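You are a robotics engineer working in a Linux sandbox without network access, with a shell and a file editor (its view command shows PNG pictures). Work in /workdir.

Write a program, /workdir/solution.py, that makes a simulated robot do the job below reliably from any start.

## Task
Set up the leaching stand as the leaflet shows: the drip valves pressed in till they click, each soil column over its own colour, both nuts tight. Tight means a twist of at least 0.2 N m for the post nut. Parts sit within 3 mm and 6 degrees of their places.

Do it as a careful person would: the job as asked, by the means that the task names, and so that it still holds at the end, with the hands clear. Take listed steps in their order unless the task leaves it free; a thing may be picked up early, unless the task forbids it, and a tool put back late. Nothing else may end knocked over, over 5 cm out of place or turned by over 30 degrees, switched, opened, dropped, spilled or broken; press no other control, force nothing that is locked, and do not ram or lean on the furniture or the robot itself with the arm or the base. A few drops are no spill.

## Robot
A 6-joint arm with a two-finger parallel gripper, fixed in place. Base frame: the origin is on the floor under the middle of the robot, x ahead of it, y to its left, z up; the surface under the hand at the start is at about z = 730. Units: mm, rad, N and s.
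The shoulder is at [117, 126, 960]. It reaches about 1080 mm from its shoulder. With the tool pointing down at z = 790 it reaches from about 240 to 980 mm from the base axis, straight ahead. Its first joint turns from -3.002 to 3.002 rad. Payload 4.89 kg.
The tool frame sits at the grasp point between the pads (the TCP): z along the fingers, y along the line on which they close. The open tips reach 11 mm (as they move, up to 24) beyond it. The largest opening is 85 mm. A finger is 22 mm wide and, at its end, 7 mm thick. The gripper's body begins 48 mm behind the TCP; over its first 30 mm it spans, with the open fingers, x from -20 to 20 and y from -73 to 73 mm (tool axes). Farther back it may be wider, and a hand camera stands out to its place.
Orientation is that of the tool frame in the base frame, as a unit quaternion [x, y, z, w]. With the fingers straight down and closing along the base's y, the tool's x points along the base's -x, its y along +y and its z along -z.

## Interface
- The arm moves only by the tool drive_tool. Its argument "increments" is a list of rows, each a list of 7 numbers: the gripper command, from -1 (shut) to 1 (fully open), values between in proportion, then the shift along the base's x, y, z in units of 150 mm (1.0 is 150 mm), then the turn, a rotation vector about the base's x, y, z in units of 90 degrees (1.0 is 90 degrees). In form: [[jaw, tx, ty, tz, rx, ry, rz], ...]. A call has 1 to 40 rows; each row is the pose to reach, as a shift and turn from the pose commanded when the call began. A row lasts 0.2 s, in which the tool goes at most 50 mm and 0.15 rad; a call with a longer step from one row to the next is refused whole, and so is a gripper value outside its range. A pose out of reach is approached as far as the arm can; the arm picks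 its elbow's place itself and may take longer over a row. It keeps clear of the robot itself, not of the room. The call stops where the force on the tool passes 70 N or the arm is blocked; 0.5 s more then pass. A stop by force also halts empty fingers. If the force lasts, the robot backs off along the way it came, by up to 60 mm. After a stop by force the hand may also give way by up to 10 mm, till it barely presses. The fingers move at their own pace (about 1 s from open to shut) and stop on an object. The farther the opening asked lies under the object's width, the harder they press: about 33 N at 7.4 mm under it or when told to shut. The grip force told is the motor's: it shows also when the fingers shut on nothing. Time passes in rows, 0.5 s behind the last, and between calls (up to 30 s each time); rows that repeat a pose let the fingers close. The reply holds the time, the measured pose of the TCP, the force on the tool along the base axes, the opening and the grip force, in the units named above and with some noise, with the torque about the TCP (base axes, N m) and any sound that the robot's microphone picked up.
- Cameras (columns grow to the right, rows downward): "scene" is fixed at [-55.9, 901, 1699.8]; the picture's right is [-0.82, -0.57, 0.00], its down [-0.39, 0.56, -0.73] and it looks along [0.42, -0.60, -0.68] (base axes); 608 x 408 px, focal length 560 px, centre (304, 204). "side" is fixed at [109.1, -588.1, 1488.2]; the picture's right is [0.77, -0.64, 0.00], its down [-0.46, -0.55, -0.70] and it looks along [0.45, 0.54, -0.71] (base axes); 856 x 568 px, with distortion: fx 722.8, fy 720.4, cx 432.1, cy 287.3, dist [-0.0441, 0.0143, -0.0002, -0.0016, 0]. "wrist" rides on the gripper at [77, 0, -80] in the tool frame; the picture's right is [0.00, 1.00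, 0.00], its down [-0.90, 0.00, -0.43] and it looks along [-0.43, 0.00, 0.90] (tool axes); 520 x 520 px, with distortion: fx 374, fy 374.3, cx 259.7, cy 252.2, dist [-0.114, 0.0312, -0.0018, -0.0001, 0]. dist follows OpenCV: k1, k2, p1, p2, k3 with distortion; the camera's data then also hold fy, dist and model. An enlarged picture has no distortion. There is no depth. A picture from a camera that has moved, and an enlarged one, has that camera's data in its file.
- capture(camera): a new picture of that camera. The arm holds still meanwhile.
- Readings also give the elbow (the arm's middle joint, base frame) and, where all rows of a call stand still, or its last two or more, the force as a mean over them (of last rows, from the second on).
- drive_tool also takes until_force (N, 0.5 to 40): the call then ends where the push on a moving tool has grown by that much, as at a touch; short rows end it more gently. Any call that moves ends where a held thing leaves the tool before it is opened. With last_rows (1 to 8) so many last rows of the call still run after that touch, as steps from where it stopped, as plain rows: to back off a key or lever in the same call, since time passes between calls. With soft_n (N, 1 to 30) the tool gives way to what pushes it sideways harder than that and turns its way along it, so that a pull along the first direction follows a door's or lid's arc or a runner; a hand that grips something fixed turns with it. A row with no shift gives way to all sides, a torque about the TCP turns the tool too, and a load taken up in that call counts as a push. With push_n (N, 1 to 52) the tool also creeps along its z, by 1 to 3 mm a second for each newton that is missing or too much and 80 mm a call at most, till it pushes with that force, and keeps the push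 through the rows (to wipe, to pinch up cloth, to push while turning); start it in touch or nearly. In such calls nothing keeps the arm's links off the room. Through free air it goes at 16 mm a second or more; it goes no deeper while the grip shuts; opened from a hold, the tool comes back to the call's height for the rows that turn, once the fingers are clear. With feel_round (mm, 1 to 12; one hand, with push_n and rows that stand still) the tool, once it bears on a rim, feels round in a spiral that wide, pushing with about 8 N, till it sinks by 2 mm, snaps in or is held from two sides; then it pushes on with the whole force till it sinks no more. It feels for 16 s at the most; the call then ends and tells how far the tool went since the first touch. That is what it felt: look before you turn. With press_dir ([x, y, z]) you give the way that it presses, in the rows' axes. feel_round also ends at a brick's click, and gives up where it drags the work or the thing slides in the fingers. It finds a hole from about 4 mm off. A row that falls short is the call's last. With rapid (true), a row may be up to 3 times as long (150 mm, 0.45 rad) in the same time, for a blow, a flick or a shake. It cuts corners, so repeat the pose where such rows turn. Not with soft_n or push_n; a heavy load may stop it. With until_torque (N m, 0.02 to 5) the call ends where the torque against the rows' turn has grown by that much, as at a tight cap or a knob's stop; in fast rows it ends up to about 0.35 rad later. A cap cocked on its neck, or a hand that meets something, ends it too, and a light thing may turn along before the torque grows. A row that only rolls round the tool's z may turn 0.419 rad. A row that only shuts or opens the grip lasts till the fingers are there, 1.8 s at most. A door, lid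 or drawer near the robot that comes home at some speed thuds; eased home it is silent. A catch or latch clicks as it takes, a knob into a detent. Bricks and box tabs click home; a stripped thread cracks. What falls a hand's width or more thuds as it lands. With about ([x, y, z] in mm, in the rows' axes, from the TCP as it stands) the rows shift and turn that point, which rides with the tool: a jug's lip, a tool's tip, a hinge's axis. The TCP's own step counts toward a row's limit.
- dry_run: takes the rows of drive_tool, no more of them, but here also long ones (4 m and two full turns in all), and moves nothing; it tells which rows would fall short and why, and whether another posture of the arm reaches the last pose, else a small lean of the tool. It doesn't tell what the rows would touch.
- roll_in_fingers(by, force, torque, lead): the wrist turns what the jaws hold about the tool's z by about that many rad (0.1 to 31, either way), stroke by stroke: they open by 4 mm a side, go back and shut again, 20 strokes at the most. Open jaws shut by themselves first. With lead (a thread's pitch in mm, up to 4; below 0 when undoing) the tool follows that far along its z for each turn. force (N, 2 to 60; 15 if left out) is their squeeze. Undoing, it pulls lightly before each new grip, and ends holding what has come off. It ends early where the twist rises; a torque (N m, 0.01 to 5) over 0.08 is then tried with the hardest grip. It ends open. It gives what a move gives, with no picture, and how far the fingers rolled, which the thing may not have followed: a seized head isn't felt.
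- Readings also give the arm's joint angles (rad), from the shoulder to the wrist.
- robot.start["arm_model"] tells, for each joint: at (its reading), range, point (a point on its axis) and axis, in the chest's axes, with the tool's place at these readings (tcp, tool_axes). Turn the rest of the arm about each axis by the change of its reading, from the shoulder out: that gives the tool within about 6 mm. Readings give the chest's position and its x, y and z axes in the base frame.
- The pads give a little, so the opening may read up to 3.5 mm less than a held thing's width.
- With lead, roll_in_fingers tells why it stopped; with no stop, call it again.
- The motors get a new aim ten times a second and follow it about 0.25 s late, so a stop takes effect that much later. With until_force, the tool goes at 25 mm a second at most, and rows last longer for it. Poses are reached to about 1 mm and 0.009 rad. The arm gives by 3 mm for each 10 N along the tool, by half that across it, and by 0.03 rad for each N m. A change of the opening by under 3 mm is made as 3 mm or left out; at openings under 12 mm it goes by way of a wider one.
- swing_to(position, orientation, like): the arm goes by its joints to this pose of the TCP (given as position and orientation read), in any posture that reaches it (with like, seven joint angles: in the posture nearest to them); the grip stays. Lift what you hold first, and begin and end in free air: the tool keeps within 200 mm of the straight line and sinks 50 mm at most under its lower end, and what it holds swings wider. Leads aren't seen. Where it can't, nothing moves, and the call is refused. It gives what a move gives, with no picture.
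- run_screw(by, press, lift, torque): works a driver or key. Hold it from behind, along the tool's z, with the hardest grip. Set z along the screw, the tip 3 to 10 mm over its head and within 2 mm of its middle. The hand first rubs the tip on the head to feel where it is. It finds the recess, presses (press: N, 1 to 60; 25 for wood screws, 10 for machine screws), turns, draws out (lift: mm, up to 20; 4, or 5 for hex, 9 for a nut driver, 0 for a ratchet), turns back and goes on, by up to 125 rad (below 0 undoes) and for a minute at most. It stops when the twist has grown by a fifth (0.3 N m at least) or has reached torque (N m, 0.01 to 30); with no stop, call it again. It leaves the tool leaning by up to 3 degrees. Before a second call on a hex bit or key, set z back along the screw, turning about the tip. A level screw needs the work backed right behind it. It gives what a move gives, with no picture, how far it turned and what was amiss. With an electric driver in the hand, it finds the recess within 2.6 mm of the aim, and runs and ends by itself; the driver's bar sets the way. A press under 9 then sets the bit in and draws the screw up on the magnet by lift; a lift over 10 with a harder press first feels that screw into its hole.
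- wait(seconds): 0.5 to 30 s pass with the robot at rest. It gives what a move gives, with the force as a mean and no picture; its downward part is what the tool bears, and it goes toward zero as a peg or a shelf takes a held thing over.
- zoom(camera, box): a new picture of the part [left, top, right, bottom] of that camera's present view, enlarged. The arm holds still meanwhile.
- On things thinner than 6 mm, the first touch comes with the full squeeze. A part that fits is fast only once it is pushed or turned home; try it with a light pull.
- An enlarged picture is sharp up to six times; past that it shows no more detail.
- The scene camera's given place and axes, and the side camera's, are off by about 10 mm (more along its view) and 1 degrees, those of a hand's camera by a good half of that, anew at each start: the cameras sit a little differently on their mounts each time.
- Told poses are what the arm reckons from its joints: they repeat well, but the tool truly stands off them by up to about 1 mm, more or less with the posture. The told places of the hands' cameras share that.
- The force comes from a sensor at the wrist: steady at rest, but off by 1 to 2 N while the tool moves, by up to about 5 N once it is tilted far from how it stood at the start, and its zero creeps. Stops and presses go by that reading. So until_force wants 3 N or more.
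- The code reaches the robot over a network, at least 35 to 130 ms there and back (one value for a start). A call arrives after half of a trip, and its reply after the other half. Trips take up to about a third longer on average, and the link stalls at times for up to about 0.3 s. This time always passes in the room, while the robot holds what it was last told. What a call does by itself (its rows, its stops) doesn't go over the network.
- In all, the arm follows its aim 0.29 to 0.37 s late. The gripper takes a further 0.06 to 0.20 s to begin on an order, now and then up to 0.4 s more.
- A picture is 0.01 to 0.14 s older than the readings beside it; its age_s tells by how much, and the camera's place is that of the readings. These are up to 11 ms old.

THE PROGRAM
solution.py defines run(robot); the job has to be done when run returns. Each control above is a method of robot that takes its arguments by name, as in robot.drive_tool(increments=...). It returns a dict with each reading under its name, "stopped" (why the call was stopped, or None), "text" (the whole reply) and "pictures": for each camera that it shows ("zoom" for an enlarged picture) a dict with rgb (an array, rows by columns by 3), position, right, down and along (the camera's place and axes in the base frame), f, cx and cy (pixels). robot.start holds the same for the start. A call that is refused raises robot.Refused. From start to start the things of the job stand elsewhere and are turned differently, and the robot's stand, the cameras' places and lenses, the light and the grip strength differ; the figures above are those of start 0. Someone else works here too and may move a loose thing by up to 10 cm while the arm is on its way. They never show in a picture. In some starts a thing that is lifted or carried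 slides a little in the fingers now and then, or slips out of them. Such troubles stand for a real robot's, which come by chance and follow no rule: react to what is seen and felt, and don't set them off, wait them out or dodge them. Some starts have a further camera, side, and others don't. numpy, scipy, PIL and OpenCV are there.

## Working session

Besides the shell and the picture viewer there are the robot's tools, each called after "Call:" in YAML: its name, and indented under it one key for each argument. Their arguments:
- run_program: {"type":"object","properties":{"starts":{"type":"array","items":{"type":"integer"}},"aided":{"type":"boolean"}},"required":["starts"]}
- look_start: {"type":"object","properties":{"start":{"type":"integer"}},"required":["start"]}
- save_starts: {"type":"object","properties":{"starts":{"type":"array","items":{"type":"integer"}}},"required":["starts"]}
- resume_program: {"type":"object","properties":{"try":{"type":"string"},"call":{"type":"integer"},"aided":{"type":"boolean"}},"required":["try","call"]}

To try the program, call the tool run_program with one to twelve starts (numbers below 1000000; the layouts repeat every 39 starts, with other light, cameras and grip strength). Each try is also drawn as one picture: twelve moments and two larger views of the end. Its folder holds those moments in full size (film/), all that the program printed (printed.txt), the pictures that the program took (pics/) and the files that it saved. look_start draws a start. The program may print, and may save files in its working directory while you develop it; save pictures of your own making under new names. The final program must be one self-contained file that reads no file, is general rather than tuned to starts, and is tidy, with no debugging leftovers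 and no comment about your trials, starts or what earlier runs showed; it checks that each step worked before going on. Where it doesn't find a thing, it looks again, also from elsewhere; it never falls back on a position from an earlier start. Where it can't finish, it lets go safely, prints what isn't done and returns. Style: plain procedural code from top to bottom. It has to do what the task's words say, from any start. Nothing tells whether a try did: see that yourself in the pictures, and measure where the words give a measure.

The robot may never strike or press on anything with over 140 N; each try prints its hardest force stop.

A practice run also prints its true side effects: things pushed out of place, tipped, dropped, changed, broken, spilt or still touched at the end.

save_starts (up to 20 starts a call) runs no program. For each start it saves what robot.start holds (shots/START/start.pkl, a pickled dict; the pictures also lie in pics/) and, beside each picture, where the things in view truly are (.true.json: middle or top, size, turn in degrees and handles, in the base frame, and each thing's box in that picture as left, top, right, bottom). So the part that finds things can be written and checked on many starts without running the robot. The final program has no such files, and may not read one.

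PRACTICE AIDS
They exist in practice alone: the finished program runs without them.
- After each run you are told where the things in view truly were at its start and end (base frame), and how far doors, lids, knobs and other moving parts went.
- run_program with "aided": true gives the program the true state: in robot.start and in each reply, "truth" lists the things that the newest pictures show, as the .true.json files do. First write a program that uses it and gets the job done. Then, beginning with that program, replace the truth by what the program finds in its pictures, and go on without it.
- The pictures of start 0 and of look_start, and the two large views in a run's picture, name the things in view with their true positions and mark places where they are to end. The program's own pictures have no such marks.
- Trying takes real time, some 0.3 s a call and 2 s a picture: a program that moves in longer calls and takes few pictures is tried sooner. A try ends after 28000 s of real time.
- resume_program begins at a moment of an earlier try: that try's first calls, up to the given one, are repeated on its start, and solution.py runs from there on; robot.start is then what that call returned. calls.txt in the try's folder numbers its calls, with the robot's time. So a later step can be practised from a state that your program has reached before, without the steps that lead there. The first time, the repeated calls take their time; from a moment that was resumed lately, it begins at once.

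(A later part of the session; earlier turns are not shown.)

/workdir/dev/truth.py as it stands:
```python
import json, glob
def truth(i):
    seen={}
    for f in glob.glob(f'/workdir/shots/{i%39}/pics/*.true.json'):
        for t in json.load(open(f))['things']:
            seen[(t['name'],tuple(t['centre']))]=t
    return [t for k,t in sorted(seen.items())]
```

```bash
cd /workdir && cat src/c_fit.py
```

```text
# ---------------------------------------------------------------- outlines and their fit to pictures

def blocked(shape, points, eye, grow):
    """Which points, given in the shape's axes, the shape hides from the eye."""
    ray = (eye - points)[:, None, :] + 1e-9
    start = points[:, None, :]
    hidden = np.zeros(len(points), bool)
    rods, boxes = shape["rods"], shape["boxes"]
    if len(rods):
        off = start[..., :2] - rods[:, :2]
        a = (ray[..., :2] ** 2).sum(-1)
        b = (off * ray[..., :2]).sum(-1)
        disc = b * b - a * ((off ** 2).sum(-1) - (rods[:, 2] + grow) ** 2)
        root = np.sqrt(np.maximum(disc, 0))
        low = (rods[:, 3] - grow - start[..., 2]) / ray[..., 2]
        high = (rods[:, 4] + grow - start[..., 2]) / ray[..., 2]
        enter = np.maximum(np.maximum((-b - root) / a, np.minimum(low, high)), 0)
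        leave = np.minimum(np.minimum((-b + root) / a, np.maximum(low, high)), 1)
        hidden |= ((disc > 0) & (enter < leave)).any(1)
    if len(boxes):
        low = (boxes[..., 0] - grow - start) / ray
        high = (boxes[..., 1] + grow - start) / ray
        enter = np.maximum(np.minimum(low, high).max(-1), 0)
        hidden |= (enter < np.minimum(np.maximum(low, high).min(-1), 1)).any(1)
    return hidden


def outline(thing, eye, others=()):
    """Points and tangents of the edges of a thing that can be seen from the eye."""
    shape, near = thing["shape"], to_local(thing, eye)
    flanks = shape["flanks"]
    towards = near[:2] - flanks[:, :2]
    angle = np.arctan2(towards[:, 1], towards[:, 0])
    angle += flanks[:, 4] * np.arccos(np.minimum(1, flanks[:, 3] / np.maximum(length(towards), 1e-6)))
    sides = flanks[:, :3] + flanks[:, 3:4] * np.column_stack([np.cos(angle), np.sin(angle), 0 * angle])
    points = np.vstack([shape["points"], sides])
    tangents = np.vstack([shape["tangents"], np.tile(Z, (len(sides), 1))])
    seen = ~blocked(shape, points + np.outer(np.arange(len(points)) < shape["sunk"], 4 * Z), near, -0.12)
    points, tangents = to_world(thing, points[seen]), tangents[seen] @ thing["R"].T
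    for other in others:
        seen = ~blocked(other["shape"], to_local(other, points), to_local(other, eye), other.get("veil", 0.6))
        points, tangents = points[seen], tangents[seen]
    return points, tangents


def project(view, points):
    """Pixels and depths of points."""
    local = (points - view["eye"]) @ view["axes"]
    depth = np.maximum(local[..., 2], 1.0)
    return local[..., :2] * (view["f"] / depth)[..., None] + view["centre"], depth


def in_picture(view, pixels, border=3):
    height, width = view["rgb"].shape[:2]
    return ((pixels >= border) & (pixels <= (width - 1 - border, height - 1 - border))).all(-1)


def ray_to_height(view, pixels, z):
    pixels = np.asarray(pixels, float)
    ray = np.concatenate([(pixels - view["centre"]) / view["f"], np.ones_like(pixels[..., :1])], -1) @ view["axes"].T
    return view["eye"] + ray * ((z - view["eye"][2]) / ray[..., 2])[..., None]


def sample(image, pixels):
    pixels = np.asarray(pixels, np.float32)
    flat = pixels.reshape(len(pixels), -1, 2)
    values = cv2.remap(image, flat, None, cv2.INTER_LINEAR, borderMode=cv2.BORDER_REPLICATE)
    return values.reshape(pixels.shape[:-1] + image.shape[2:])


def mount_camera(view, error):
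    """Sets the view's true place from the told one and the mount's error (shift and turn, camera axes)."""
    view["eye"] = view["told_eye"] + view["told_axes"] @ error[:3]
    view["axes"] = view["told_axes"] @ spin(error[3:])


def make_view(picture, error):
    """A picture with its camera; its tones are log brightness, red against green and yellow against blue."""
    u, _, vt = np.linalg.svd(np.column_stack([picture["right"], picture["down"], picture["along"]]))
    view = {"rgb": picture["rgb"], "f": picture["f"], "centre": np.array([picture["cx"], picture["cy"]]),
            "told_eye": np.array(picture["position"], float), "told_axes": u @ vt, "veils": []}
    mount_camera(view, error)
    logs = np.log(cv2.GaussianBlur(view["rgb"].astype(np.float32), (0, 0), 0.8) + 14)
    view["tones"] = logs @ np.array([[0.33, 0.8, 0.5], [0.34, -0.8, 0.5], [0.33, 0, -1.0]], np.float32)
    steps = length(view["tones"][::4, 2:] - view["tones"][::4, :-2]) / 2
    view["grain"] = max(0.002, float(np.median(steps)))
    return view


def edges_near(view, points, tangents, reach):
    """Scans the picture across an outline, so many mm to either side. Gives the scanned points, the direction
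    in space that is across the outline, and the offsets (mm) and strengths (0 to 1) of the edges met."""
    pixels, depth = project(view, points)
    along = project(view, points + tangents)[0] - pixels
    scale = view["f"] / depth
    weight = np.minimum(length(along) / scale, 1)
    keep = in_picture(view, pixels) & (weight > 0.1)
    if "unexplained" in view and keep.any():
        keep &= sample(view["unexplained"], pixels) > 0
    if keep.sum() < 4:
        return None
    points, pixels, along, scale, weight = points[keep], pixels[keep], unit(along[keep]), scale[keep], weight[keep]
    normal = along[:, ::-1] * (1, -1)
    stride = max(1.0, reach * np.median(scale) / 16)
    half = int(reach * np.median(scale) / stride) + 3
    line = pixels[:, None] + (np.arange(-half, half + 1) * stride)[:, None] * normal[:, None]
    spread = max(1.2, 0.4 * np.median(scale))
    lanes = [sample(view["tones"], line + k * spread * along[:, None]) for k in (-1, 0, 1)]
    profile = sum(lanes) / 3
    across = length(profile[:, 2:] - profile[:, :-2]) / 2
    lengthwise = length(lanes[2] - lanes[0])[:, 2:-2] / (2 * spread) * stride
    before, here, after = across[:, :-2], across[:, 1:-1], across[:, 2:]
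    clean = np.maximum(here - 1.5 * np.maximum(lengthwise - view["grain"], 0) - 0.8 * view["grain"], 0)
    strength = ((here > before) & (here >= after)) * clean / (clean + 2 * view["grain"])
    fine = np.clip(0.5 * (before - after) / np.minimum(before - 2 * here + after, -1e-9), -0.5, 0.5)
    offsets = (np.arange(2 - half, half - 1) + fine) * (stride / scale)[:, None]
    slope = (pixels - view["centre"]) / view["f"]
    direction = np.column_stack([normal, -(normal * slope).sum(1)]) @ view["axes"].T
    return {"points": points, "direction": direction, "offsets": offsets, "strength": strength,
            "weight": weight, "pixel": 1 / scale}


def scan(thing, views, others, reach):
    """The edges near the thing's outline, for each view that shows it."""
    found = []
    for view in views:
        edges = edges_near(view, *outline(thing, view["eye"], list(others) + view["veils"]), reach)
        if edges is not None:
            found.append((view, edges))
    return found


def match(edges, moved, tolerance):
    """For each outline point, once moved across by so much: its best edge's offset, and how well that agrees."""
    width = np.hypot(tolerance, 0.7 * edges["pixel"])[:, None]
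    merit = edges["strength"] * np.exp(-0.5 * ((edges["offsets"] - moved[:, None]) / width) ** 2)
    rows, best = np.arange(len(merit)), merit.argmax(1)
    return edges["offsets"][rows, best], merit[rows, best]


def solve_step(scans, slopes, reach, stiffness, strayed):
    """The change of the unknowns that best lays the outlines on edges; slopes tell how each moves the points."""
    change = np.zeros(len(stiffness))
    for tolerance in reach * np.array([0.6, 0.45, 0.33, 0.25, 0.18]):
        normal, pull = np.diag(stiffness), -stiffness * strayed
        for (_, edges), slope in zip(scans, slopes):
            offset, merit = match(edges, slope @ change, tolerance)
            weight = merit * edges["weight"] / (0.3 + edges["pixel"] ** 2 + tolerance ** 2)
            normal = normal + slope.T @ (slope * weight[:, None])
            pull = pull + slope.T @ (weight * offset)
        change = np.linalg.solve(normal, pull)
    return change


def rigid_slopes(edges, pivot, axes):
    direction = edges["direction"]
    return np.hstack([direction @ axes, np.cross(edges["points"] - pivot, direction) @ axes])


def support(thing, views, others=()):
    """How much of the thing's outline lies on edges, from 0 to 1. What is hidden counts a little against it."""
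    got = 0.0
    total = 4 + 0.2 * sum(in_picture(view, project(view, outline(thing, view["eye"])[0])[0]).sum() for view in views)
    for _, edges in scan(thing, views, others, 1.0):
        got += match(edges, 0 * edges["weight"], 0.4)[1] @ edges["weight"]
        total += 0.8 * edges["weight"].sum()
    return got / total


def fit(thing, views, others=(), reaches=(5, 3, 1.5), play=(20, 20, 20, 0.5, 0.5, 0.5), axes=np.eye(3), pivot=None):
    """A copy of the thing, moved onto the edges in the views. Play is how far it may well be off:
    shifts along, then turns about, the given axes."""
    thing = dict(thing)
    pivot = middle(thing) if pivot is None else pivot
    strayed = np.zeros(6)
    for reach in reaches:
        scans = scan(thing, views, others, reach)
        slopes = [rigid_slopes(edges, pivot, axes) for _, edges in scans]
        change = solve_step(scans, slopes, reach, 1 / np.square(play), strayed)
        strayed += change
        shift, turn = axes @ change[:3], spin(axes @ change[3:])
        thing["p"], thing["R"] = pivot + shift + turn @ (thing["p"] - pivot), turn @ thing["R"]
        pivot = pivot + shift
    thing["support"] = support(thing, views, others)
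    return thing


def calibrate(stand, views):
    """Fits the stand and the error of the camera's mount together; gives both."""
    stand, error = dict(stand), np.zeros(6)
    play = np.array([30, 30, 0.01, 1e-4, 1e-4, 0.3, 6, 6, 6, 0.012, 0.012, 0.012])
    for reach in (14, 10, 7, 4, 2.5, 1.5, 1.2):
        scans = scan(stand, views, (), reach)
        slopes = [np.hstack([rigid_slopes(edges, stand["p"], np.eye(3)),
                             -rigid_slopes(edges, view["eye"], view["axes"])]) for view, edges in scans]
        change = solve_step(scans, slopes, reach, 1 / play ** 2, np.r_[np.zeros(6), error])
        stand["p"], stand["R"] = stand["p"] + change[:3], spin(change[5] * Z) @ stand["R"]
        error += change[6:]
        for view in views:
            mount_camera(view, error)
    stand["support"] = support(stand, views)
    return stand, error
```

```bash
cd /workdir && cat src/d_search.py
```

```text
# ---------------------------------------------------------------- search for things in pictures

HUES = {"red": (36, 13, 0.3), "orange": (62, 9, 0.45), "yellow": (82, 10, 0.45),
        "green": (155, 35, 0.15), "blue": (246, 20, 0.3), "slate": (235, 45, 0.04)}
PLANES = [*range(8), *HUES, "sleeve", "dark"]
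CELL, TILE, PLAN = 2.0, 18, 400


def tint_masks(view, tones):
    """Where the given tones of a view show each tint."""
    red, yellow = tones[..., 1] - view["white"][1], tones[..., 2] - view["white"][2]
    hue, strength = np.arctan2(yellow, red) / DEG % 360, np.hypot(red, yellow)
    masks = {tint: (np.abs(hue - mid) < play) & (strength > least) for tint, (mid, play, least) in HUES.items()}
    masks["sleeve"] = np.any([masks[colour] for colour in COLOURS], axis=0)
    masks["dark"] = (tones[..., 0] < view["white"][0] - 0.6) & (strength < 0.13)
    return masks


def tint_shares(thing, views):
    """For each tint, how often the thing's coloured spots show it; under None, how often they show their own."""
    spots, tints = to_world(thing, thing["shape"]["spots"]), thing["shape"]["tints"]
    counts, total = dict.fromkeys([None, *PLANES[8:]], 0.0), 1e-6
    for view in views if tints else ():
        pixels = project(view, spots)[0]
        inside = in_picture(view, pixels)
        masks = tint_masks(view, sample(view["tones"], pixels))
        masks[None] = np.array([masks[tint][k] for k, tint in enumerate(tints)])
        counts = {tint: counts[tint] + masks[tint][inside].sum() for tint in counts}
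        total += inside.sum()
    return {tint: count / total for tint, count in counts.items()}


def explain(view, known):
    """A copy of the view with masks of the pixels that are off the known things' edges, and that these don't cover."""
    unexplained, uncovered = np.ones((2, *view["rgb"].shape[:2]), np.uint8)
    for thing in list(known) + view["veils"]:
        points, tangents = outline(thing, view["eye"])
        strokes = project(view, np.stack([points - 2.5 * tangents, points + 2.5 * tangents], 1))[0]
        cv2.polylines(unexplained, strokes.clip(-9000, 9000).round().astype(np.int32), False, 0, 4)
        pieces = [lattice(box, 400) for box in thing["shape"]["boxes"] if "mat" not in thing["kind"]]
        pieces += [np.vstack([circle(x, y, r, z, 6)[0] for z in ends]) for x, y, r, *ends in thing["shape"]["rods"]]
        for piece in pieces:
            hull = cv2.convexHull(project(view, to_world(thing, piece))[0].clip(-9000, 9000).astype(np.int32))
            cv2.fillConvexPoly(uncovered, hull, 0)
            if is_round(thing) or thing["kind"] in ("leaflet", "fingers"):
                cv2.fillConvexPoly(unexplained, hull, 0)
    return dict(view, unexplained=unexplained, uncovered=uncovered)


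def evidence(view):
    """Planes that speak for or against an edge in each of eight directions, and each tint, at each pixel.
    They are silent where known things explain the picture."""
    tones = view["tones"]
    gx, gy = cv2.Sobel(tones, -1, 1, 0, scale=0.125), cv2.Sobel(tones, -1, 0, 1, scale=0.125)
    ones = np.ones(3, np.float32)
    along, aslant = (cv2.GaussianBlur(part @ ones, (0, 0), 1.6) for part in (gy * gy - gx * gx, -2 * gx * gy))
    power = np.hypot(along, aslant) + 1e-12
    clean = np.maximum(np.sqrt(power) - 0.6 * view["grain"], 0)
    strength = view["unexplained"] * clean / (clean + view["grain"])
    planes = [cv2.dilate(strength * np.maximum((along * cos + aslant * sin) / power, 0) ** 2, np.ones((5, 5)))
              for cos, sin, _ in circle(0, 0, 1, 0, np.pi / 8)[0][::2].tolist()]
    planes = [planes[k] - 0.5 * planes[k - 4] + 0.1 for k in range(8)]
    planes += [cv2.blur(mask.astype(np.float32), (3, 3)) for mask in tint_masks(view, tones).values()]
    weight = view["unexplained"] * np.where(view["uncovered"], 100, 35).astype(np.float32)
    return [(plane - 0.3) * weight for plane in planes]


def from_above(view, planes, corner, cell, size):
    """The planes laid onto a level grid that begins at the corner; its rows run along y, its columns along x."""
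    lens = np.array([[view["f"], 0, view["centre"][0]], [0, view["f"], view["centre"][1]], [0, 0, 1]])
    warp = lens @ view["axes"].T @ np.column_stack([cell * X, cell * Y, corner - view["eye"]])
    return np.array([cv2.warpPerspective(plane, warp, tuple(size), flags=cv2.WARP_INVERSE_MAP | cv2.INTER_LINEAR)
                     for plane in planes])


def ground_seen(views, z):
    """The corner of the area that the views look at, at height z, and its size."""
    aims = np.array([ray_to_height(view, view["centre"], z) for view in views])
    return aims.min(0) - (230, 230, 0), np.ptp(aims, axis=0)[:2] + 460


def direction_planes(steps):
    return np.round(np.arctan2(steps[..., 1], steps[..., 0]) / (np.pi / 8)).astype(int) % 8


def guess_flat(kind, views, rest, count):
    """Likely poses of a thing that rests at the given height, by the pattern of its main face."""
    shape = SHAPES[kind]
    lean = LEAFLET_LEAN if kind == "leaflet" else np.eye(3)
    points, tangents, spots = (shape[key] @ lean.T for key in ("points", "tangents", "spots"))
    face = spots[0, 2] if len(spots) else shape["boxes"][0, 2, 1]
    on_face = np.flatnonzero(np.abs(points[:, 2] - face) < 8)
    on_face = on_face[::max(1, len(on_face) // 90)]
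    pivot = points[on_face].mean(0) * (1, 1, 0)
    points, tangents = np.vstack([points[on_face], spots]) - pivot, tangents[on_face]
    cell = 3.0
    rim = int(length(points[:, :2]).max() / cell) + 2
    corner, extent = ground_seen(views, rest + face)
    columns, rows = (extent / cell).astype(int)
    total, seen = 0, 0.5
    for view in views:
        planes = evidence(view)
        aim = ray_to_height(view, view["centre"], rest + face)
        order = direction_planes(project(view, aim + circle(0, 0, 1, 0, np.pi / 8)[0][:8])[0] - view["centre"])
        layers = [planes[k] for k in order] + planes[8:] + [np.ones_like(planes[0])]
        plan = from_above(view, layers, corner - (rim * cell, rim * cell, 0), cell, (columns + 2 * rim, rows + 2 * rim))
        total, seen = total + plan[:-1], seen + plan[-1]
    fused = np.array([(plane + cv2.dilate(plane, np.ones((3, 3)))) / 2 for plane in total / seen]).astype(np.int16)
    guesses = []
    for yaw in np.arange(0, 180 if "bar" in kind else 360, 2.5) * DEG:
        turn = spin(yaw * Z)
        layers = [*direction_planes(tangents @ turn.T), *map(PLANES.index, shape["tints"])]
        score = np.zeros((rows, columns), np.int16)
        for layer, (u, v, _) in zip(layers, np.round(points @ turn.T / cell).astype(int) + rim):
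            score += fused[layer, v:v + rows, u:u + columns]
        for _ in range(2):
            v, u = np.unravel_index(score.argmax(), score.shape)
            guesses.append((score[v, u], corner + (u * cell, v * cell, -face) - turn @ pivot, turn @ lean))
            score[max(v - 15, 0):v + 15, max(u - 15, 0):u + 15] = -9999
    return best_guesses(kind, guesses, count, 0)


def best_guesses(kind, guesses, count, axis, known=()):
    """The best guesses that aren't inside known things, and differ in place or in the direction of the given axis."""
    kept = []
    for score, p, R in sorted(guesses, key=lambda guess: -guess[0]):
        thing = dict(thing_at(kind, p, R), score=score)
        near = [other for other in kept if length(middle(other) - middle(thing)) < 22]
        alike = any(other["R"][:, axis] @ R[:, axis] > 0.85 and abs(other["p"][2] - p[2]) < 6 for other in near)
        if len(near) < 4 and not alike and standoff(thing, neighbours(known, thing, 40), 0) > -5:
            kept.append(thing)
        if len(kept) == count:
            break
    return kept


@lru_cache(None)
def stencils(kind):
    """A round part's outline about its middle, as points and tangents, seen from 0 to 180 degrees off its axis."""
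    part = thing_at(kind, -Z * height_of(kind) / 2)
    outlines = [outline(part, spin(aspect * DEG * Y) @ Z * 380) for aspect in range(0, 181, 5)]
    return np.array([np.array(both)[:, np.linspace(0, len(both[0]) - 1, 48).astype(int)] for both in outlines])


@lru_cache(None)
def rest_poses(kind):
    """Axes in which a round part may stand, lie or lean, and the height of its middle in each."""
    tilts = {"cup": (48, 90), "nut": (25, 48, 90), "valve": (65, 90, 112), "vial": (68, 90), "column": (70, 90)}[kind]
    axes = [Z, -Z] + [spin(yaw * DEG * Z) @ spin(tilt * DEG * Y) @ Z for tilt in tilts
                      for yaw in range(0, 360, 12 if tilt == 90 and kind != "nut" else 24)]
    heights = [axis[2] * height_of(kind) / 2 - lowest(thing_at(kind, 0 * Z, axes_along(axis))) for axis in axes]
    return np.array(axes), np.array(heights)


def tile_scores(kind, view, plan, origin, centre):
    """The evidence for a round part in each of its rest poses, at each cell of the tile round the centre."""
    axes, heights = rest_poses(kind)
    towards = unit(view["eye"] - centre - 20 * Z + 0.01 * X)
    cosine = axes @ towards
    across = unit(towards - axes * cosine[:, None])
    frames = np.stack([across, np.cross(axes, across), axes], 1)
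    stencil = stencils(kind)[np.round(np.arccos(cosine.clip(-1, 1)) / (5 * DEG)).astype(int)]
    middles = (centre + np.outer(heights, Z))[:, None]
    points = stencil[:, 0] @ frames + middles
    layers = direction_planes(project(view, points + stencil[:, 1] @ frames)[0] - project(view, points)[0])
    shape = SHAPES[kind]
    points = np.hstack([points, (shape["spots"] - Z * height_of(kind) / 2) @ frames + middles])
    layers = np.hstack([layers, np.tile([*map(PLANES.index, shape["tints"])], (len(axes), 1)).astype(int)])
    rays = points - view["eye"]
    cells = (view["eye"] + rays * (origin[2] - view["eye"][2]) / rays[..., 2:] - origin) / CELL - TILE // 2
    cells = np.round(cells).astype(int).clip(0, PLAN - TILE)
    return sliding_window_view(plan, (TILE, TILE), (1, 2))[layers, cells[..., 1], cells[..., 0]].sum(1, dtype=np.int16)


def floors_near(known, place, reach):
    """Heights of the level tops, the table's included, on which something may rest near the place."""
    heights, covered = [], TABLE - 1
    for thing in known:
        if not is_round(thing) and tilt_of(thing["R"]) < 0.2 and thing["p"][2] < TABLE + 30:
            box = thing["shape"]["boxes"][0]
            outside = (np.abs(to_local(thing, place)) - box[:, 1])[:2].max()
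            top = thing["p"][2] + box[2, 1]
            heights += [top] * int(outside < reach)
            covered = max(covered, top - 1) if outside < -reach else covered
    return [height for height in heights + [TABLE] if height > covered]


def guess_round(kind, views, plans, known, count):
    """Likely poses of round parts of a kind, from each view's plan of evidence."""
    corner, extent = ground_seen(views, TABLE + 20)
    axes, heights = rest_poses(kind)
    telltale = sorted(set(map(PLANES.index, SHAPES[kind]["tints"]))) or list(range(8))
    guesses = []
    reach = 30 if kind == "column" else TILE
    centres = corner + [(x, y, 0) for x, y in product(*(np.arange(0, size, CELL * TILE) for size in extent))]
    in_view = [in_picture(view, project(view, centres)[0], 8) for view in views]
    for k, centre in enumerate(centres):
        showing, lively = [], 0
        for view, (plan, origin), shown in zip(views, plans, in_view):
            if shown[k]:
                u, v = ((centre - origin)[:2] / CELL).astype(int).clip(reach, PLAN - reach)
                showing.append((view, plan, origin))
                lively += (plan[telltale, v - reach:v + reach, u - reach:u + reach] > 20).sum() > 12 * len(telltale)
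        for floor in floors_near(known, centre, 24) if lively > 0.3 * len(showing) else ():
            centre[2] = floor
            scores = sum(tile_scores(kind, *entry, centre) for entry in showing) / (len(showing) + 0.7)
            for pose in np.argsort(-scores.max((1, 2)))[:4]:
                v, u = np.unravel_index(scores[pose].argmax(), (TILE, TILE))
                place = centre + ((u - TILE // 2) * CELL, (v - TILE // 2) * CELL, heights[pose])
                if scores[pose, v, u] > 0:
                    guesses.append((scores[pose, v, u], place - axes[pose] * height_of(kind) / 2, axes_along(axes[pose])))
    return best_guesses(kind, guesses, count, 2, known)


def plan_of(view):
    origin = ray_to_height(view, view["centre"], TABLE + 28) - (PLAN * CELL / 2, PLAN * CELL / 2, 0)
    return from_above(view, evidence(view), origin, CELL, (PLAN, PLAN)).astype(np.int8), origin


def neighbours(known, thing, reach):
    return [other for other in known if other is not thing and distance_to(other, middle(thing)) < reach]


def showing(views, thing, border=0):
    return [view for view in views if not is_round(thing) or in_picture(view, project(view, middle(thing))[0], border)]


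def coverage(thing, views):
    """The share of the thing that is in some picture."""
    points = to_world(thing, thing["shape"]["points"])
    return np.mean(sum(in_picture(view, project(view, points)[0]).astype(int) for view in views) > 0)


def standoff(part, known, floor=TABLE):
    """The least distance of a part from the table and other things; below zero where it would be inside them."""
    points = to_world(part, np.vstack([skin(part["kind"]), Z * height_of(part["kind"]) / 2]))
    return min([points[:, 2].min() - floor] + [distance_to(other, points).min() for other in known])


def judge(guess, views, known):
    """The guess fitted to the views, with its merit: how well its outline, tints and rest agree with them."""
    views = showing(views, guess)
    if guess["kind"] not in KIT:
        thing = fit(guess, views, known, (9, 5, 3, 1.5), (20, 20, 0.02, 1e-5, 1e-5, 0.2))
        return dict(thing, merit=thing["support"] * coverage(thing, views))
    others = neighbours(known, guess, 70 if is_round(guess) else 170)
    thing = fit(guess, views, others, (6, 3.5) if is_round(guess) else (9, 5), (20, 20, 0.05, 0.002, 0.002, 0.5))
    thing = fit(thing, views, others, (2.5, 1.5) if tilt_of(guess["R"]) < 0.05 and is_round(guess) else (5, 3, 1.5))
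    shares = tint_shares(thing, views)
    if thing["kind"] == "column":
        thing["colour"] = max(COLOURS, key=shares.get)
    expected = 0.15 if thing["kind"] == "valve" and abs(thing["R"][2, 2]) > 0.9 else 0.6
    tinted = min(1.0, 0.2 + shares[None] / expected) if thing["shape"]["tints"] else 1.0
    resting = np.clip(1.3 - abs(standoff(thing, others)) / 6, 0.3, 1)
    likely = 0.75 if thing["R"][2, 2] < -0.8 else 1.0
    return dict(thing, merit=thing["support"] * tinted * resting * likely * coverage(thing, views))


def accept(guesses, views, known, wanted, least):
    """Fits the guesses and gives the best ones that have a place of their own, as many of each kind as wanted."""
    taken = []
    for thing in sorted((judge(guess, views, known) for guess in guesses), key=lambda thing: -thing["merit"]):
        room = sum(other["kind"] == thing["kind"] for other in taken) < wanted[thing["kind"]]
        apart = all(length(middle(thing) - middle(other)) > 13 for other in taken) and standoff(thing, taken, 0) > -5
        if room and apart and thing["merit"] > least:
            taken.append(thing)
    return taken


def find_parts(views, known, wanted):
    """Searches the views for so many parts of each kind: the plain ones first, then the rest in what these leave."""
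    found = []
    for kinds, least in ((("valve bar", "guide bar"), 0.5), (("column", "valve", "cup"), 0.42),
                         (KIT, 0.38), (KIT, 0.3), (KIT, 0.2)):
        short = {kind: wanted.get(kind, 0) - sum(part["kind"] == kind for part in found) for kind in kinds}
        short = {kind: count for kind, count in short.items() if count > 0}
        if not short:
            continue
        fresh = [explain(view, known + found) for view in views]
        plans = [plan_of(view) for view in fresh] if any("bar" not in kind for kind in short) else []
        guesses = []
        for kind, count in short.items():
            if "bar" in kind:
                guesses += [guess for rest in ((12,) if least > 0.4 else (0, 25, 45))
                            for guess in guess_flat(kind, fresh, TABLE + rest, 4)]
            else:
                guesses += guess_round(kind, fresh, plans, known + found, 16 + 3 * count)
        found += accept(guesses, fresh, known + found, short, least)
    return found
```

```bash
cd /workdir && cat src/e_reach.py; cat dev/lib.py dev/t13.py dev/t11.py
```

```text
# ---------------------------------------------------------------- the arm, the hand and the room that they need

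ARM_BASE = np.array([60.0, 0.0, 960.0])
UPPER_ARM, FOREARM, WRIST_ASIDE, WRIST_LINK, HAND_LENGTH = 425.0, 392.0, 134.0, 100.0, 242.0
JOINT_RANGES = np.array([(-2.0, 2.0), (-1.2, 1.8), (0.3, 2.72), (-0.9, 4.55), (0.35, 2.8), (-2.97, 2.97)])
CAMERA_PLACE = np.array([77.0, 0.0, -80.0])
CAMERA_AXES = np.array([[0, 1, 0], [-0.9027, 0, -0.4303], [-0.4303, 0, 0.9027]]).T
FAR = 30.0


def posture(p, R):
    """For tool poses: the joint angles, their least margin to the ends of their ranges, and points along the arm."""
    tool_x, tool_z = R[..., 0], R[..., 2]
    wrist = p - HAND_LENGTH * tool_z - ARM_BASE
    base = np.arctan2(wrist[:, 1], wrist[:, 0]) - np.arcsin(WRIST_ASIDE / np.maximum(length(wrist[:, :2]), 135))
    ahead = np.column_stack([np.cos(base), np.sin(base), 0 * base])
    aside = np.cross(Z, ahead)
    pitch = np.arctan2(-(tool_z * ahead).sum(1), -tool_z[:, 2])
    link = np.cos(pitch)[:, None] * ahead - np.outer(np.sin(pitch), Z)
    knuckle = wrist - WRIST_LINK * link
    out, up = (knuckle * ahead).sum(1), knuckle[:, 2]
    bend = np.arccos(((out ** 2 + up ** 2 - UPPER_ARM ** 2 - FOREARM ** 2) / (2 * UPPER_ARM * FOREARM)).clip(-1, 1))
    lift = np.arctan2(out, up) - np.arctan2(FOREARM * np.sin(bend), UPPER_ARM + FOREARM * np.cos(bend))
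    roll = np.arctan2((tool_x * np.cross(link, tool_z)).sum(1), -(tool_x * link).sum(1))
    joints = np.column_stack([base, lift, bend, lift + bend - pitch, np.arccos((tool_z * aside).sum(1).clip(-1, 1)), roll])
    margin = np.minimum(joints - JOINT_RANGES[:, 0], JOINT_RANGES[:, 1] - joints).min(1)
    elbow = UPPER_ARM * (np.sin(lift)[:, None] * ahead + np.outer(np.cos(lift), Z))
    chain = [elbow, knuckle - WRIST_ASIDE * aside, knuckle, wrist]
    points = [a + share * (b - a) for a, b in zip(chain, chain[1:]) for share in (0.5, 0.75, 1.0)]
    return joints, margin, np.stack(points, 1) + ARM_BASE


def tip_reach(width):
    """How far the fingertips reach beyond the grasp point at this opening."""
    return np.sqrt(57.5 ** 2 - (width / 2 - 5.7) ** 2) - 33


def finger_boxes(width):
    half, tip = width / 2, tip_reach(width)
    boxes = [(11, half, half + 7.5, tip - 38, tip), (8, half + 7, half + 13.5, tip - 42, tip - 6),
             (14.5, half + 2, half + 30, tip - 60, tip - 41), (19.5, 0, 55 + half / 3, -75, tip - 58)]
    return [(-x, x, *sorted((side * y0, side * y1)), z0, z1) for x, y0, y1, z0, z1 in boxes for side in (-1, 1)]


@lru_cache(None)
def hand_balls(opening, shut):
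    """Balls (x, y, z, r) that cover the hand, with the room that its pads sweep as they shut to the given width."""
    boxes = np.reshape(finger_boxes(opening), (-1, 3, 2))
    boxes[:2, 2, 1] = tip_reach(shut)
    boxes[0, 1, 1], boxes[1, 1, 0] = -shut / 2 - 3, shut / 2 + 3
    boxes[4:] += (5, -5)
    groups = [(lattice(box, step), r) for box, step, r in zip(boxes, (5, 5, 8, 8, 11, 11, 16, 16), (0, 0, 0, 0, 7, 7, 9, 9))]
    groups += [([(0, 0, -95)], 34), ([(0, 0, -118), (0, 0, -140), (0, 0, -165)], 47), ([(0, 0, -195), (0, 0, -275)], 58),
               ([(-38, y, z) for y in (-10, 10) for z in (-96, -115)], 24), ([(0, -55, -90), (0, 55, -90)], 26),
               ([(83, 0, -94)], 25), ([(64, 0, -108), (46, 0, -118)], 20), ([(30, 0, -25), (45, 0, -42), (60, 0, -60)], -6)]
    return np.vstack([np.column_stack([centres, np.full(len(centres), r)]) for centres, r in groups])


def clearance(p, R, balls, things):
    """For tool poses: how far the balls that ride with the tool, and the arm, keep from the table and the things."""
    arm = posture(p, R)[2]
    points = np.hstack([balls[:, :3] @ R.transpose(0, 2, 1) + p[:, None], arm])
    radii = np.broadcast_to(np.r_[balls[:, 3], np.full(arm.shape[1], 80.0)], points.shape[:2])
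    bottoms = points[..., 2] - radii
    gaps = np.minimum(bottoms - TABLE, FAR)
    for thing in things:
        corners = to_world(thing, skin(thing["kind"]))
        low, high = corners.min(0), corners.max(0)
        rows, columns = np.nonzero(bottoms < high[2] + FAR)
        near = length(np.maximum(np.maximum(low - points[rows, columns], points[rows, columns] - high), 0))
        near = near - radii[rows, columns] < np.maximum(gaps.min(1)[rows], 0.1)
        near = rows[near], columns[near]
        gaps[near] = np.minimum(gaps[near], distance_to(thing, points[near]) - radii[near])
    return gaps.min(1)


def tool_tilt(R):
    return np.arccos((-R[..., 2, 2]).clip(-1, 1))


def strain(p, R, headroom):
    """A cost of tool poses for leaning and for nearing the arm's limits, there and so far above."""
    margin = np.minimum(posture(p, R)[1], posture(p + headroom * Z, R)[1])
    cost = (tool_tilt(R) / (45 * DEG)) ** 2 + np.maximum(0.25 - margin, 0) * 3
    return np.where(margin > 0.03, cost, np.inf)


def crowding(p, R, balls, things):
    """A cost of tool poses for coming near things, there and on the way straight down to them."""
    cost = np.full(len(p), np.inf)
    free = np.flatnonzero(clearance(p, R, balls, things) > 0.7)
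    gap = np.full(len(free), FAR)
    for rise in (3, 12, 28, 50, 80) if len(free) else ():
        gap = np.minimum(gap, clearance(p[free] + rise * Z, R[free], balls, things))
    cost[free] = np.where(gap > 0.7, np.maximum(5 - gap, 0) ** 2 / 4 + np.maximum(12 - gap, 0) / 30, np.inf)
    return cost


# ---------------------------------------------------------------- grasps

# For round parts: the radius and the span along the axis of what the pads take, and how far down the pads may reach.
GRIPS = {"vial": (15, 2, 55, (17, 23, 29, 35, 41)), "valve": (10, 16, 32, (5, 8, 10.5, 13, 16.5, 20)),
         "nut": (13.4, 5, 15, (-3, 0, 3)), "column": (12, 8, 83, (20, 35, 48, 54, 60, 66)),
         "cup": (18, 10, 40, (5, 11, 17, 23))}
# The height of each part's origin on the stand, what takes it, and the heights over that at which it enters and is let go.
SEATS = {"vial": (9, "stand", 13, 0), "valve bar": (VALVE_SHOULDER, "stand", 83, 0), "valve": (68, "valve bar", 16, 8.5),
         "guide bar": (GUIDE_SHOULDER, "stand", 20, 0), "nut": (145, "guide bar", 10, 5.5),
         "column": (102, "guide bar", 43, 0), "cup": (175, "column", 10, 0)}


def grip_width(kind):
    return 2 * GRIPS[kind][0] if kind in GRIPS else np.ptp(SHAPES[kind]["boxes"][0, 1])


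@lru_cache(None)
def holds(kind):
    """Ways to hold a part: the tool's place and axes in the part's axes, and a cost for how insecure each is."""
    tip = tip_reach(grip_width(kind))
    if kind not in GRIPS:
        return [(np.array([x, 0, tip + low]), DOWN, abs(x) / 20 + max(low, 0) / 3)
                for x in (0, -15, 15, -30, 30, -55, 55) for low in (-2.5, 0, 2, 4)]
    radius, bottom, top, lows = GRIPS[kind]
    pad = np.array([(x, 0, z) for x in (-11, 11) for z in (tip - 38, tip)])
    line = np.outer(np.arange(bottom + 0.25, top, 0.5), Z)
    ways = []
    for slant, low in product(np.arange(-165, 181, 15) * DEG, lows):
        R = spin(slant * Y) @ DOWN
        corners = pad @ R.T
        forward = 1 if R[0, 2] > 0 else -1
        centred = 11 * abs(np.cos(slant)) + 13 * abs(np.sin(slant))
        for beyond in sorted({min(centred, limit) for limit in (radius - 4.5, radius - 2, centred)}):
            along = low - corners[:, 2].min() if abs(slant) < 110 * DEG else top + bottom - low - corners[:, 2].max()
            p = np.array([forward * (beyond - (forward * corners[:, 0]).max()), 0, along])
            touch = (line - p) @ R
            contact = 0.5 * np.sum((np.abs(touch[:, 0]) < 11) & (touch[:, 2] < tip) & (touch[:, 2] > tip - 38))
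            share = contact / min(top - bottom, 26)
            if share > 0.55:
                ways.append((p, R, 3 * max(1 - share, 0) + 0.25 * max(9 - beyond, 0) + 0.002 * (top - low)))
    return ways


def grasps(part, things):
    """Free grasps of a part, roughly from the best on: each with its cost, hold, tool pose and opening."""
    kind, width = part["kind"], grip_width(part["kind"])
    frame = axes_along(part["R"][:, 2]) if is_round(part) else part["R"]
    turns = [frame @ spin(angle * DEG * Z) for angle in range(0, 360, 10 if is_round(part) else 180)]
    ways = list(product(range(len(holds(kind))), turns, (18, 10, 6)))
    p = np.array([part["p"] + turn @ holds(kind)[k][0] for k, turn, _ in ways])
    R = np.array([turn @ holds(kind)[k][1] for k, turn, _ in ways])
    prior = strain(p, R, 120) + [holds(kind)[k][2] + 25 / play ** 2 for k, _, play in ways] + 8 * R[:, 2, 1] ** 2
    order = [k for k in np.argsort(prior) if prior[k] < 12 and tool_tilt(R[k]) < 64 * DEG]
    for first in range(0, len(order), 90):
        found = []
        for play in (18, 10, 6):
            batch = np.array([k for k in order[first:first + 90] if ways[k][2] == play], int)
            balls = hand_balls(width + play, width)
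            batch = batch[clearance(p[batch], R[batch], balls[balls[:, 3] > 7], [part]) > 0]
            costs = prior[batch] + crowding(p[batch], R[batch], balls, things)
            found += [{"cost": cost, "bound": prior[order[first]], "hold": ways[k][0], "p": p[k], "R": R[k],
                       "opening": width + play} for k, cost in zip(batch, costs) if cost < np.inf]
        yield from sorted(found, key=lambda grasp: grasp["cost"])


def best_release(hold_p, hold_R, goal, things):
    """The best tool pose that brings a part, held in the given way, to the goal; it may turn about its own axis."""
    width = grip_width(goal["kind"])
    turns = np.array([goal["R"] @ spin(angle * DEG * Z) for angle in range(0, 360, 10 if is_round(goal) else 180)])
    p, R = goal["p"] + turns @ hold_p, turns @ hold_R
    sight = unit(goal["p"] - p - R @ CAMERA_PLACE)
    prior = strain(p, R, 90) + 8 * R[:, 2, 1] ** 2 + 0.5 * length(sight[:, :2]) ** 2
    batch = np.flatnonzero((prior < 12) & (tool_tilt(R) < 80 * DEG))
    best = {"cost": np.inf}
    for play in (14, 7):
        costs = prior[batch] + 15 / play ** 2 + crowding(p[batch], R[batch], hand_balls(width + play, width), things)
        if len(batch) and costs.min() < best["cost"]:
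            k = batch[costs.argmin()]
            best = {"cost": costs.min(), "p": p[k], "R": R[k], "opening": width + play, "goal": goal}
    return best


def plan_move(part, goals, things):
    """The best grasp of a part together with its release at one of the goals, or None."""
    best, least, releases = None, np.inf, {}
    for grasp in grasps(part, things):
        if grasp["bound"] + 0.3 > least:
            break
        if grasp["cost"] + 0.3 > least:
            continue
        if grasp["hold"] not in releases:
            hold = holds(part["kind"])[grasp["hold"]]
            releases[grasp["hold"]] = min((best_release(*hold[:2], goal, things) for goal in goals),
                                          key=lambda release: release["cost"])
        release = releases[grasp["hold"]]
        if grasp["cost"] + release["cost"] < least:
            best, least = (grasp, release), grasp["cost"] + release["cost"]
    return best


def seat_of(stand, kind, x, raised=0.0):
    return dict(thing_at(kind, to_world(stand, (x, 0, SEATS[kind][0] + raised)), stand["R"]), station=x)


import glob,pickle,sys,time,os
sys.path.insert(0,'/workdir/dev')
from truth import truth
exec(compile(''.join(open(f).read() for f in sorted(glob.glob('/workdir/src/*.py'))),'/workdir/dev/all.py','exec'))
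open('/workdir/dev/all.py','w').write(''.join(open(f).read() for f in sorted(glob.glob('/workdir/src/*.py'))))
np.set_printoptions(precision=2,suppress=True,linewidth=170)
def overlay(view,things,s=1,others=(),g=0.7,crop=None,size=480):
    im=(255*(view['rgb'][:,:,::-1]/255.)**g).astype(np.uint8)
    o=np.zeros(2)
    if crop is not None:
        c,d=project(view,crop[0]); h=crop[1]*view['f']/d; s=size/(2*h); o=c-h
        im=cv2.warpAffine(im,np.array([[s,0,-o[0]*s],[0,s,-o[1]*s]]),(size,size),flags=cv2.INTER_CUBIC)
    else:
        im=cv2.warpAffine(im,np.array([[s,0,0],[0,s,0.]]),(int(im.shape[1]*s),int(im.shape[0]*s)),flags=cv2.INTER_CUBIC)
    for t in things:
        P,_=outline(t,view['eye'],[x for x in others if x is not t]+view['veils'])
        for u in (project(view,P)[0]-o)*s:
            if abs(u).max()<5000: cv2.circle(im,(int(u[0]*16),int(u[1]*16)),12,(255,0,255),-1,cv2.LINE_AA,4)
    return im
def tile(ims,cols,out='/workdir/pics/m.png'):
    ims=list(ims)
    while len(ims)%cols: ims.append(ims[0]*0)
    cv2.imwrite(out,np.vstack([np.hstack(ims[i:i+cols]) for i in range(0,len(ims),cols)]))
def gradient_on(thing,shape,views,others=()):
    t=dict(thing,shape=shape); tot=[]
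    for v in views:
        P,T=outline(t,v['eye'],[dict(thing,veil=-1.0)]+list(others))
        if len(P)<3: continue
        u,d=project(v,P); a=unit(project(v,P+T)[0]-u); n=a[:,::-1]*(1,-1); k=in_picture(v,u)
        if k.sum()<3: continue
        g=length(sample(v['tones'],(u+.6*n)[k])-sample(v['tones'],(u-.6*n)[k]))
        tot+=list(np.sqrt(g))
    return np.mean(tot) if tot else 0
def peaks1(f,xs,n=3):
    y=np.array([f(x) for x in xs]); i=[k for k in range(1,len(xs)-1) if y[k]>y[k-1] and y[k]>=y[k+1]]
    return [(round(float(xs[k]),2),round(float(y[k]),2)) for k in sorted(i,key=lambda k:-y[k])[:n]]
def peaks2(f,xs,ys,n=4):
    M=np.array([[f(x,y) for y in ys] for x in xs],np.float32); D=cv2.dilate(M,np.ones((3,3)))
    return [(round(float(xs[i]),2),round(float(ys[j]),2),round(float(M[i,j]),2)) for i,j in sorted(zip(*np.nonzero(M>=D)),key=lambda k:-M[k])[:n]]
def load(s):
    A=pickle.load(open(f'/workdir/data/v{s}.pkl','rb'))
    p,R,err=pickle.load(open('/workdir/dev/cal.pkl','rb'))[s]
    out=(thing_at('stand',p,R),err)+tuple([make_view(v,err) for v in A if v['name']==n] for n in ('survey','find','cal'))
    P=to_world(out[0],[(x,28,22) for x in STATIONS]); w=np.median(np.vstack([sample(v['tones'],project(v,P)[0]) for v in out[4]]),0)
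    for v in out[2]+out[3]+out[4]: v['white']=w
    return out
from t11 import *
ORDER=(('vial',STATIONS),('valve bar',(0,)),('valve',STATIONS),('guide bar',(0,)),('nut',POSTS),('column',STATIONS),('cup',STATIONS))
for s in map(int,sys.argv[1:]):
    W=K(s); st=W[0]; msg='%d:'%s; t00=time.time()
    for kind,xs in ORDER:
        xs=list(xs); parts=sorted([t for t in W if t['kind']==kind],key=lambda t:t['R'][2,2]); fails=0
        while parts:
            t=parts.pop(0); others=[o for o in W if o is not t]
            X_=[STATIONS[COLOURS.index(t['colour'])]] if kind=='column' else xs
            t0=time.time(); pl=plan_move(t,[seat_of(st,kind,x,SEATS[kind][3]) for x in X_],others)
            if pl is None and fails<len(parts): parts.append(t); fails+=1; continue
            fails=0
            if pl is None:
                g=next(grasps(t,others),None); msg+=' [%s %s %s]'%(kind,middle(t).astype(int),'NOGRASP' if g is None else 'relay%.1f'%g['cost']); x=X_[0]
            else:
                g,r=pl; x=r['goal']['station']
                if g['cost']+r['cost']>5.5: msg+=' (%s %.1f/%d %.1f/%d)'%(kind,g['cost'],tool_tilt(g['R'])/DEG,r['cost'],tool_tilt(r['R'])/DEG)
            if x in xs: xs.remove(x)
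            W=others+[seat_of(st,kind,x)]
    print(msg,int(time.time()-t00),flush=True)
from t6 import *
def K(s): return [dict(t,shape=SHAPES[t['kind']]) for t in pickle.load(open(f'/workdir/data/known{s}.pkl','rb'))]
if __name__=='__main__':
  for s,k,c,a in ((21,'column',(968,-185,772),Z),(18,'vial',(494,127,744),(-.95,-.3,0)),(17,'vial',(411,228,744),(-1,0,0))):
    st,err,V,F,C=load(s); known=[t for t in K(s) if length(middle(t)-c)>50]
    t=thing_at(k,c-unit(np.array(a))*height_of(k)/2,axes_along(a)); V=[explain(v,known) for v in V]
    j=judge(t,V,known); print(len(showing(V,t)),j['merit'],j['support'],coverage(j,V),standoff(j,known),ground_seen(V,750),V[0]['centre'])
    print([(int(g['score']),middle(g).astype(int)) for g in guess_round(k,V,[plan_of(v) for v in V],known,6)])
  import cProfile,pstats
  st,err,V,F,C=load(2); known=K(2)[:4]
  cProfile.run('find_parts(V,known,KIT)','/tmp/prof'); pstats.Stats('/tmp/prof').sort_stats('tottime').print_stats(12)
```

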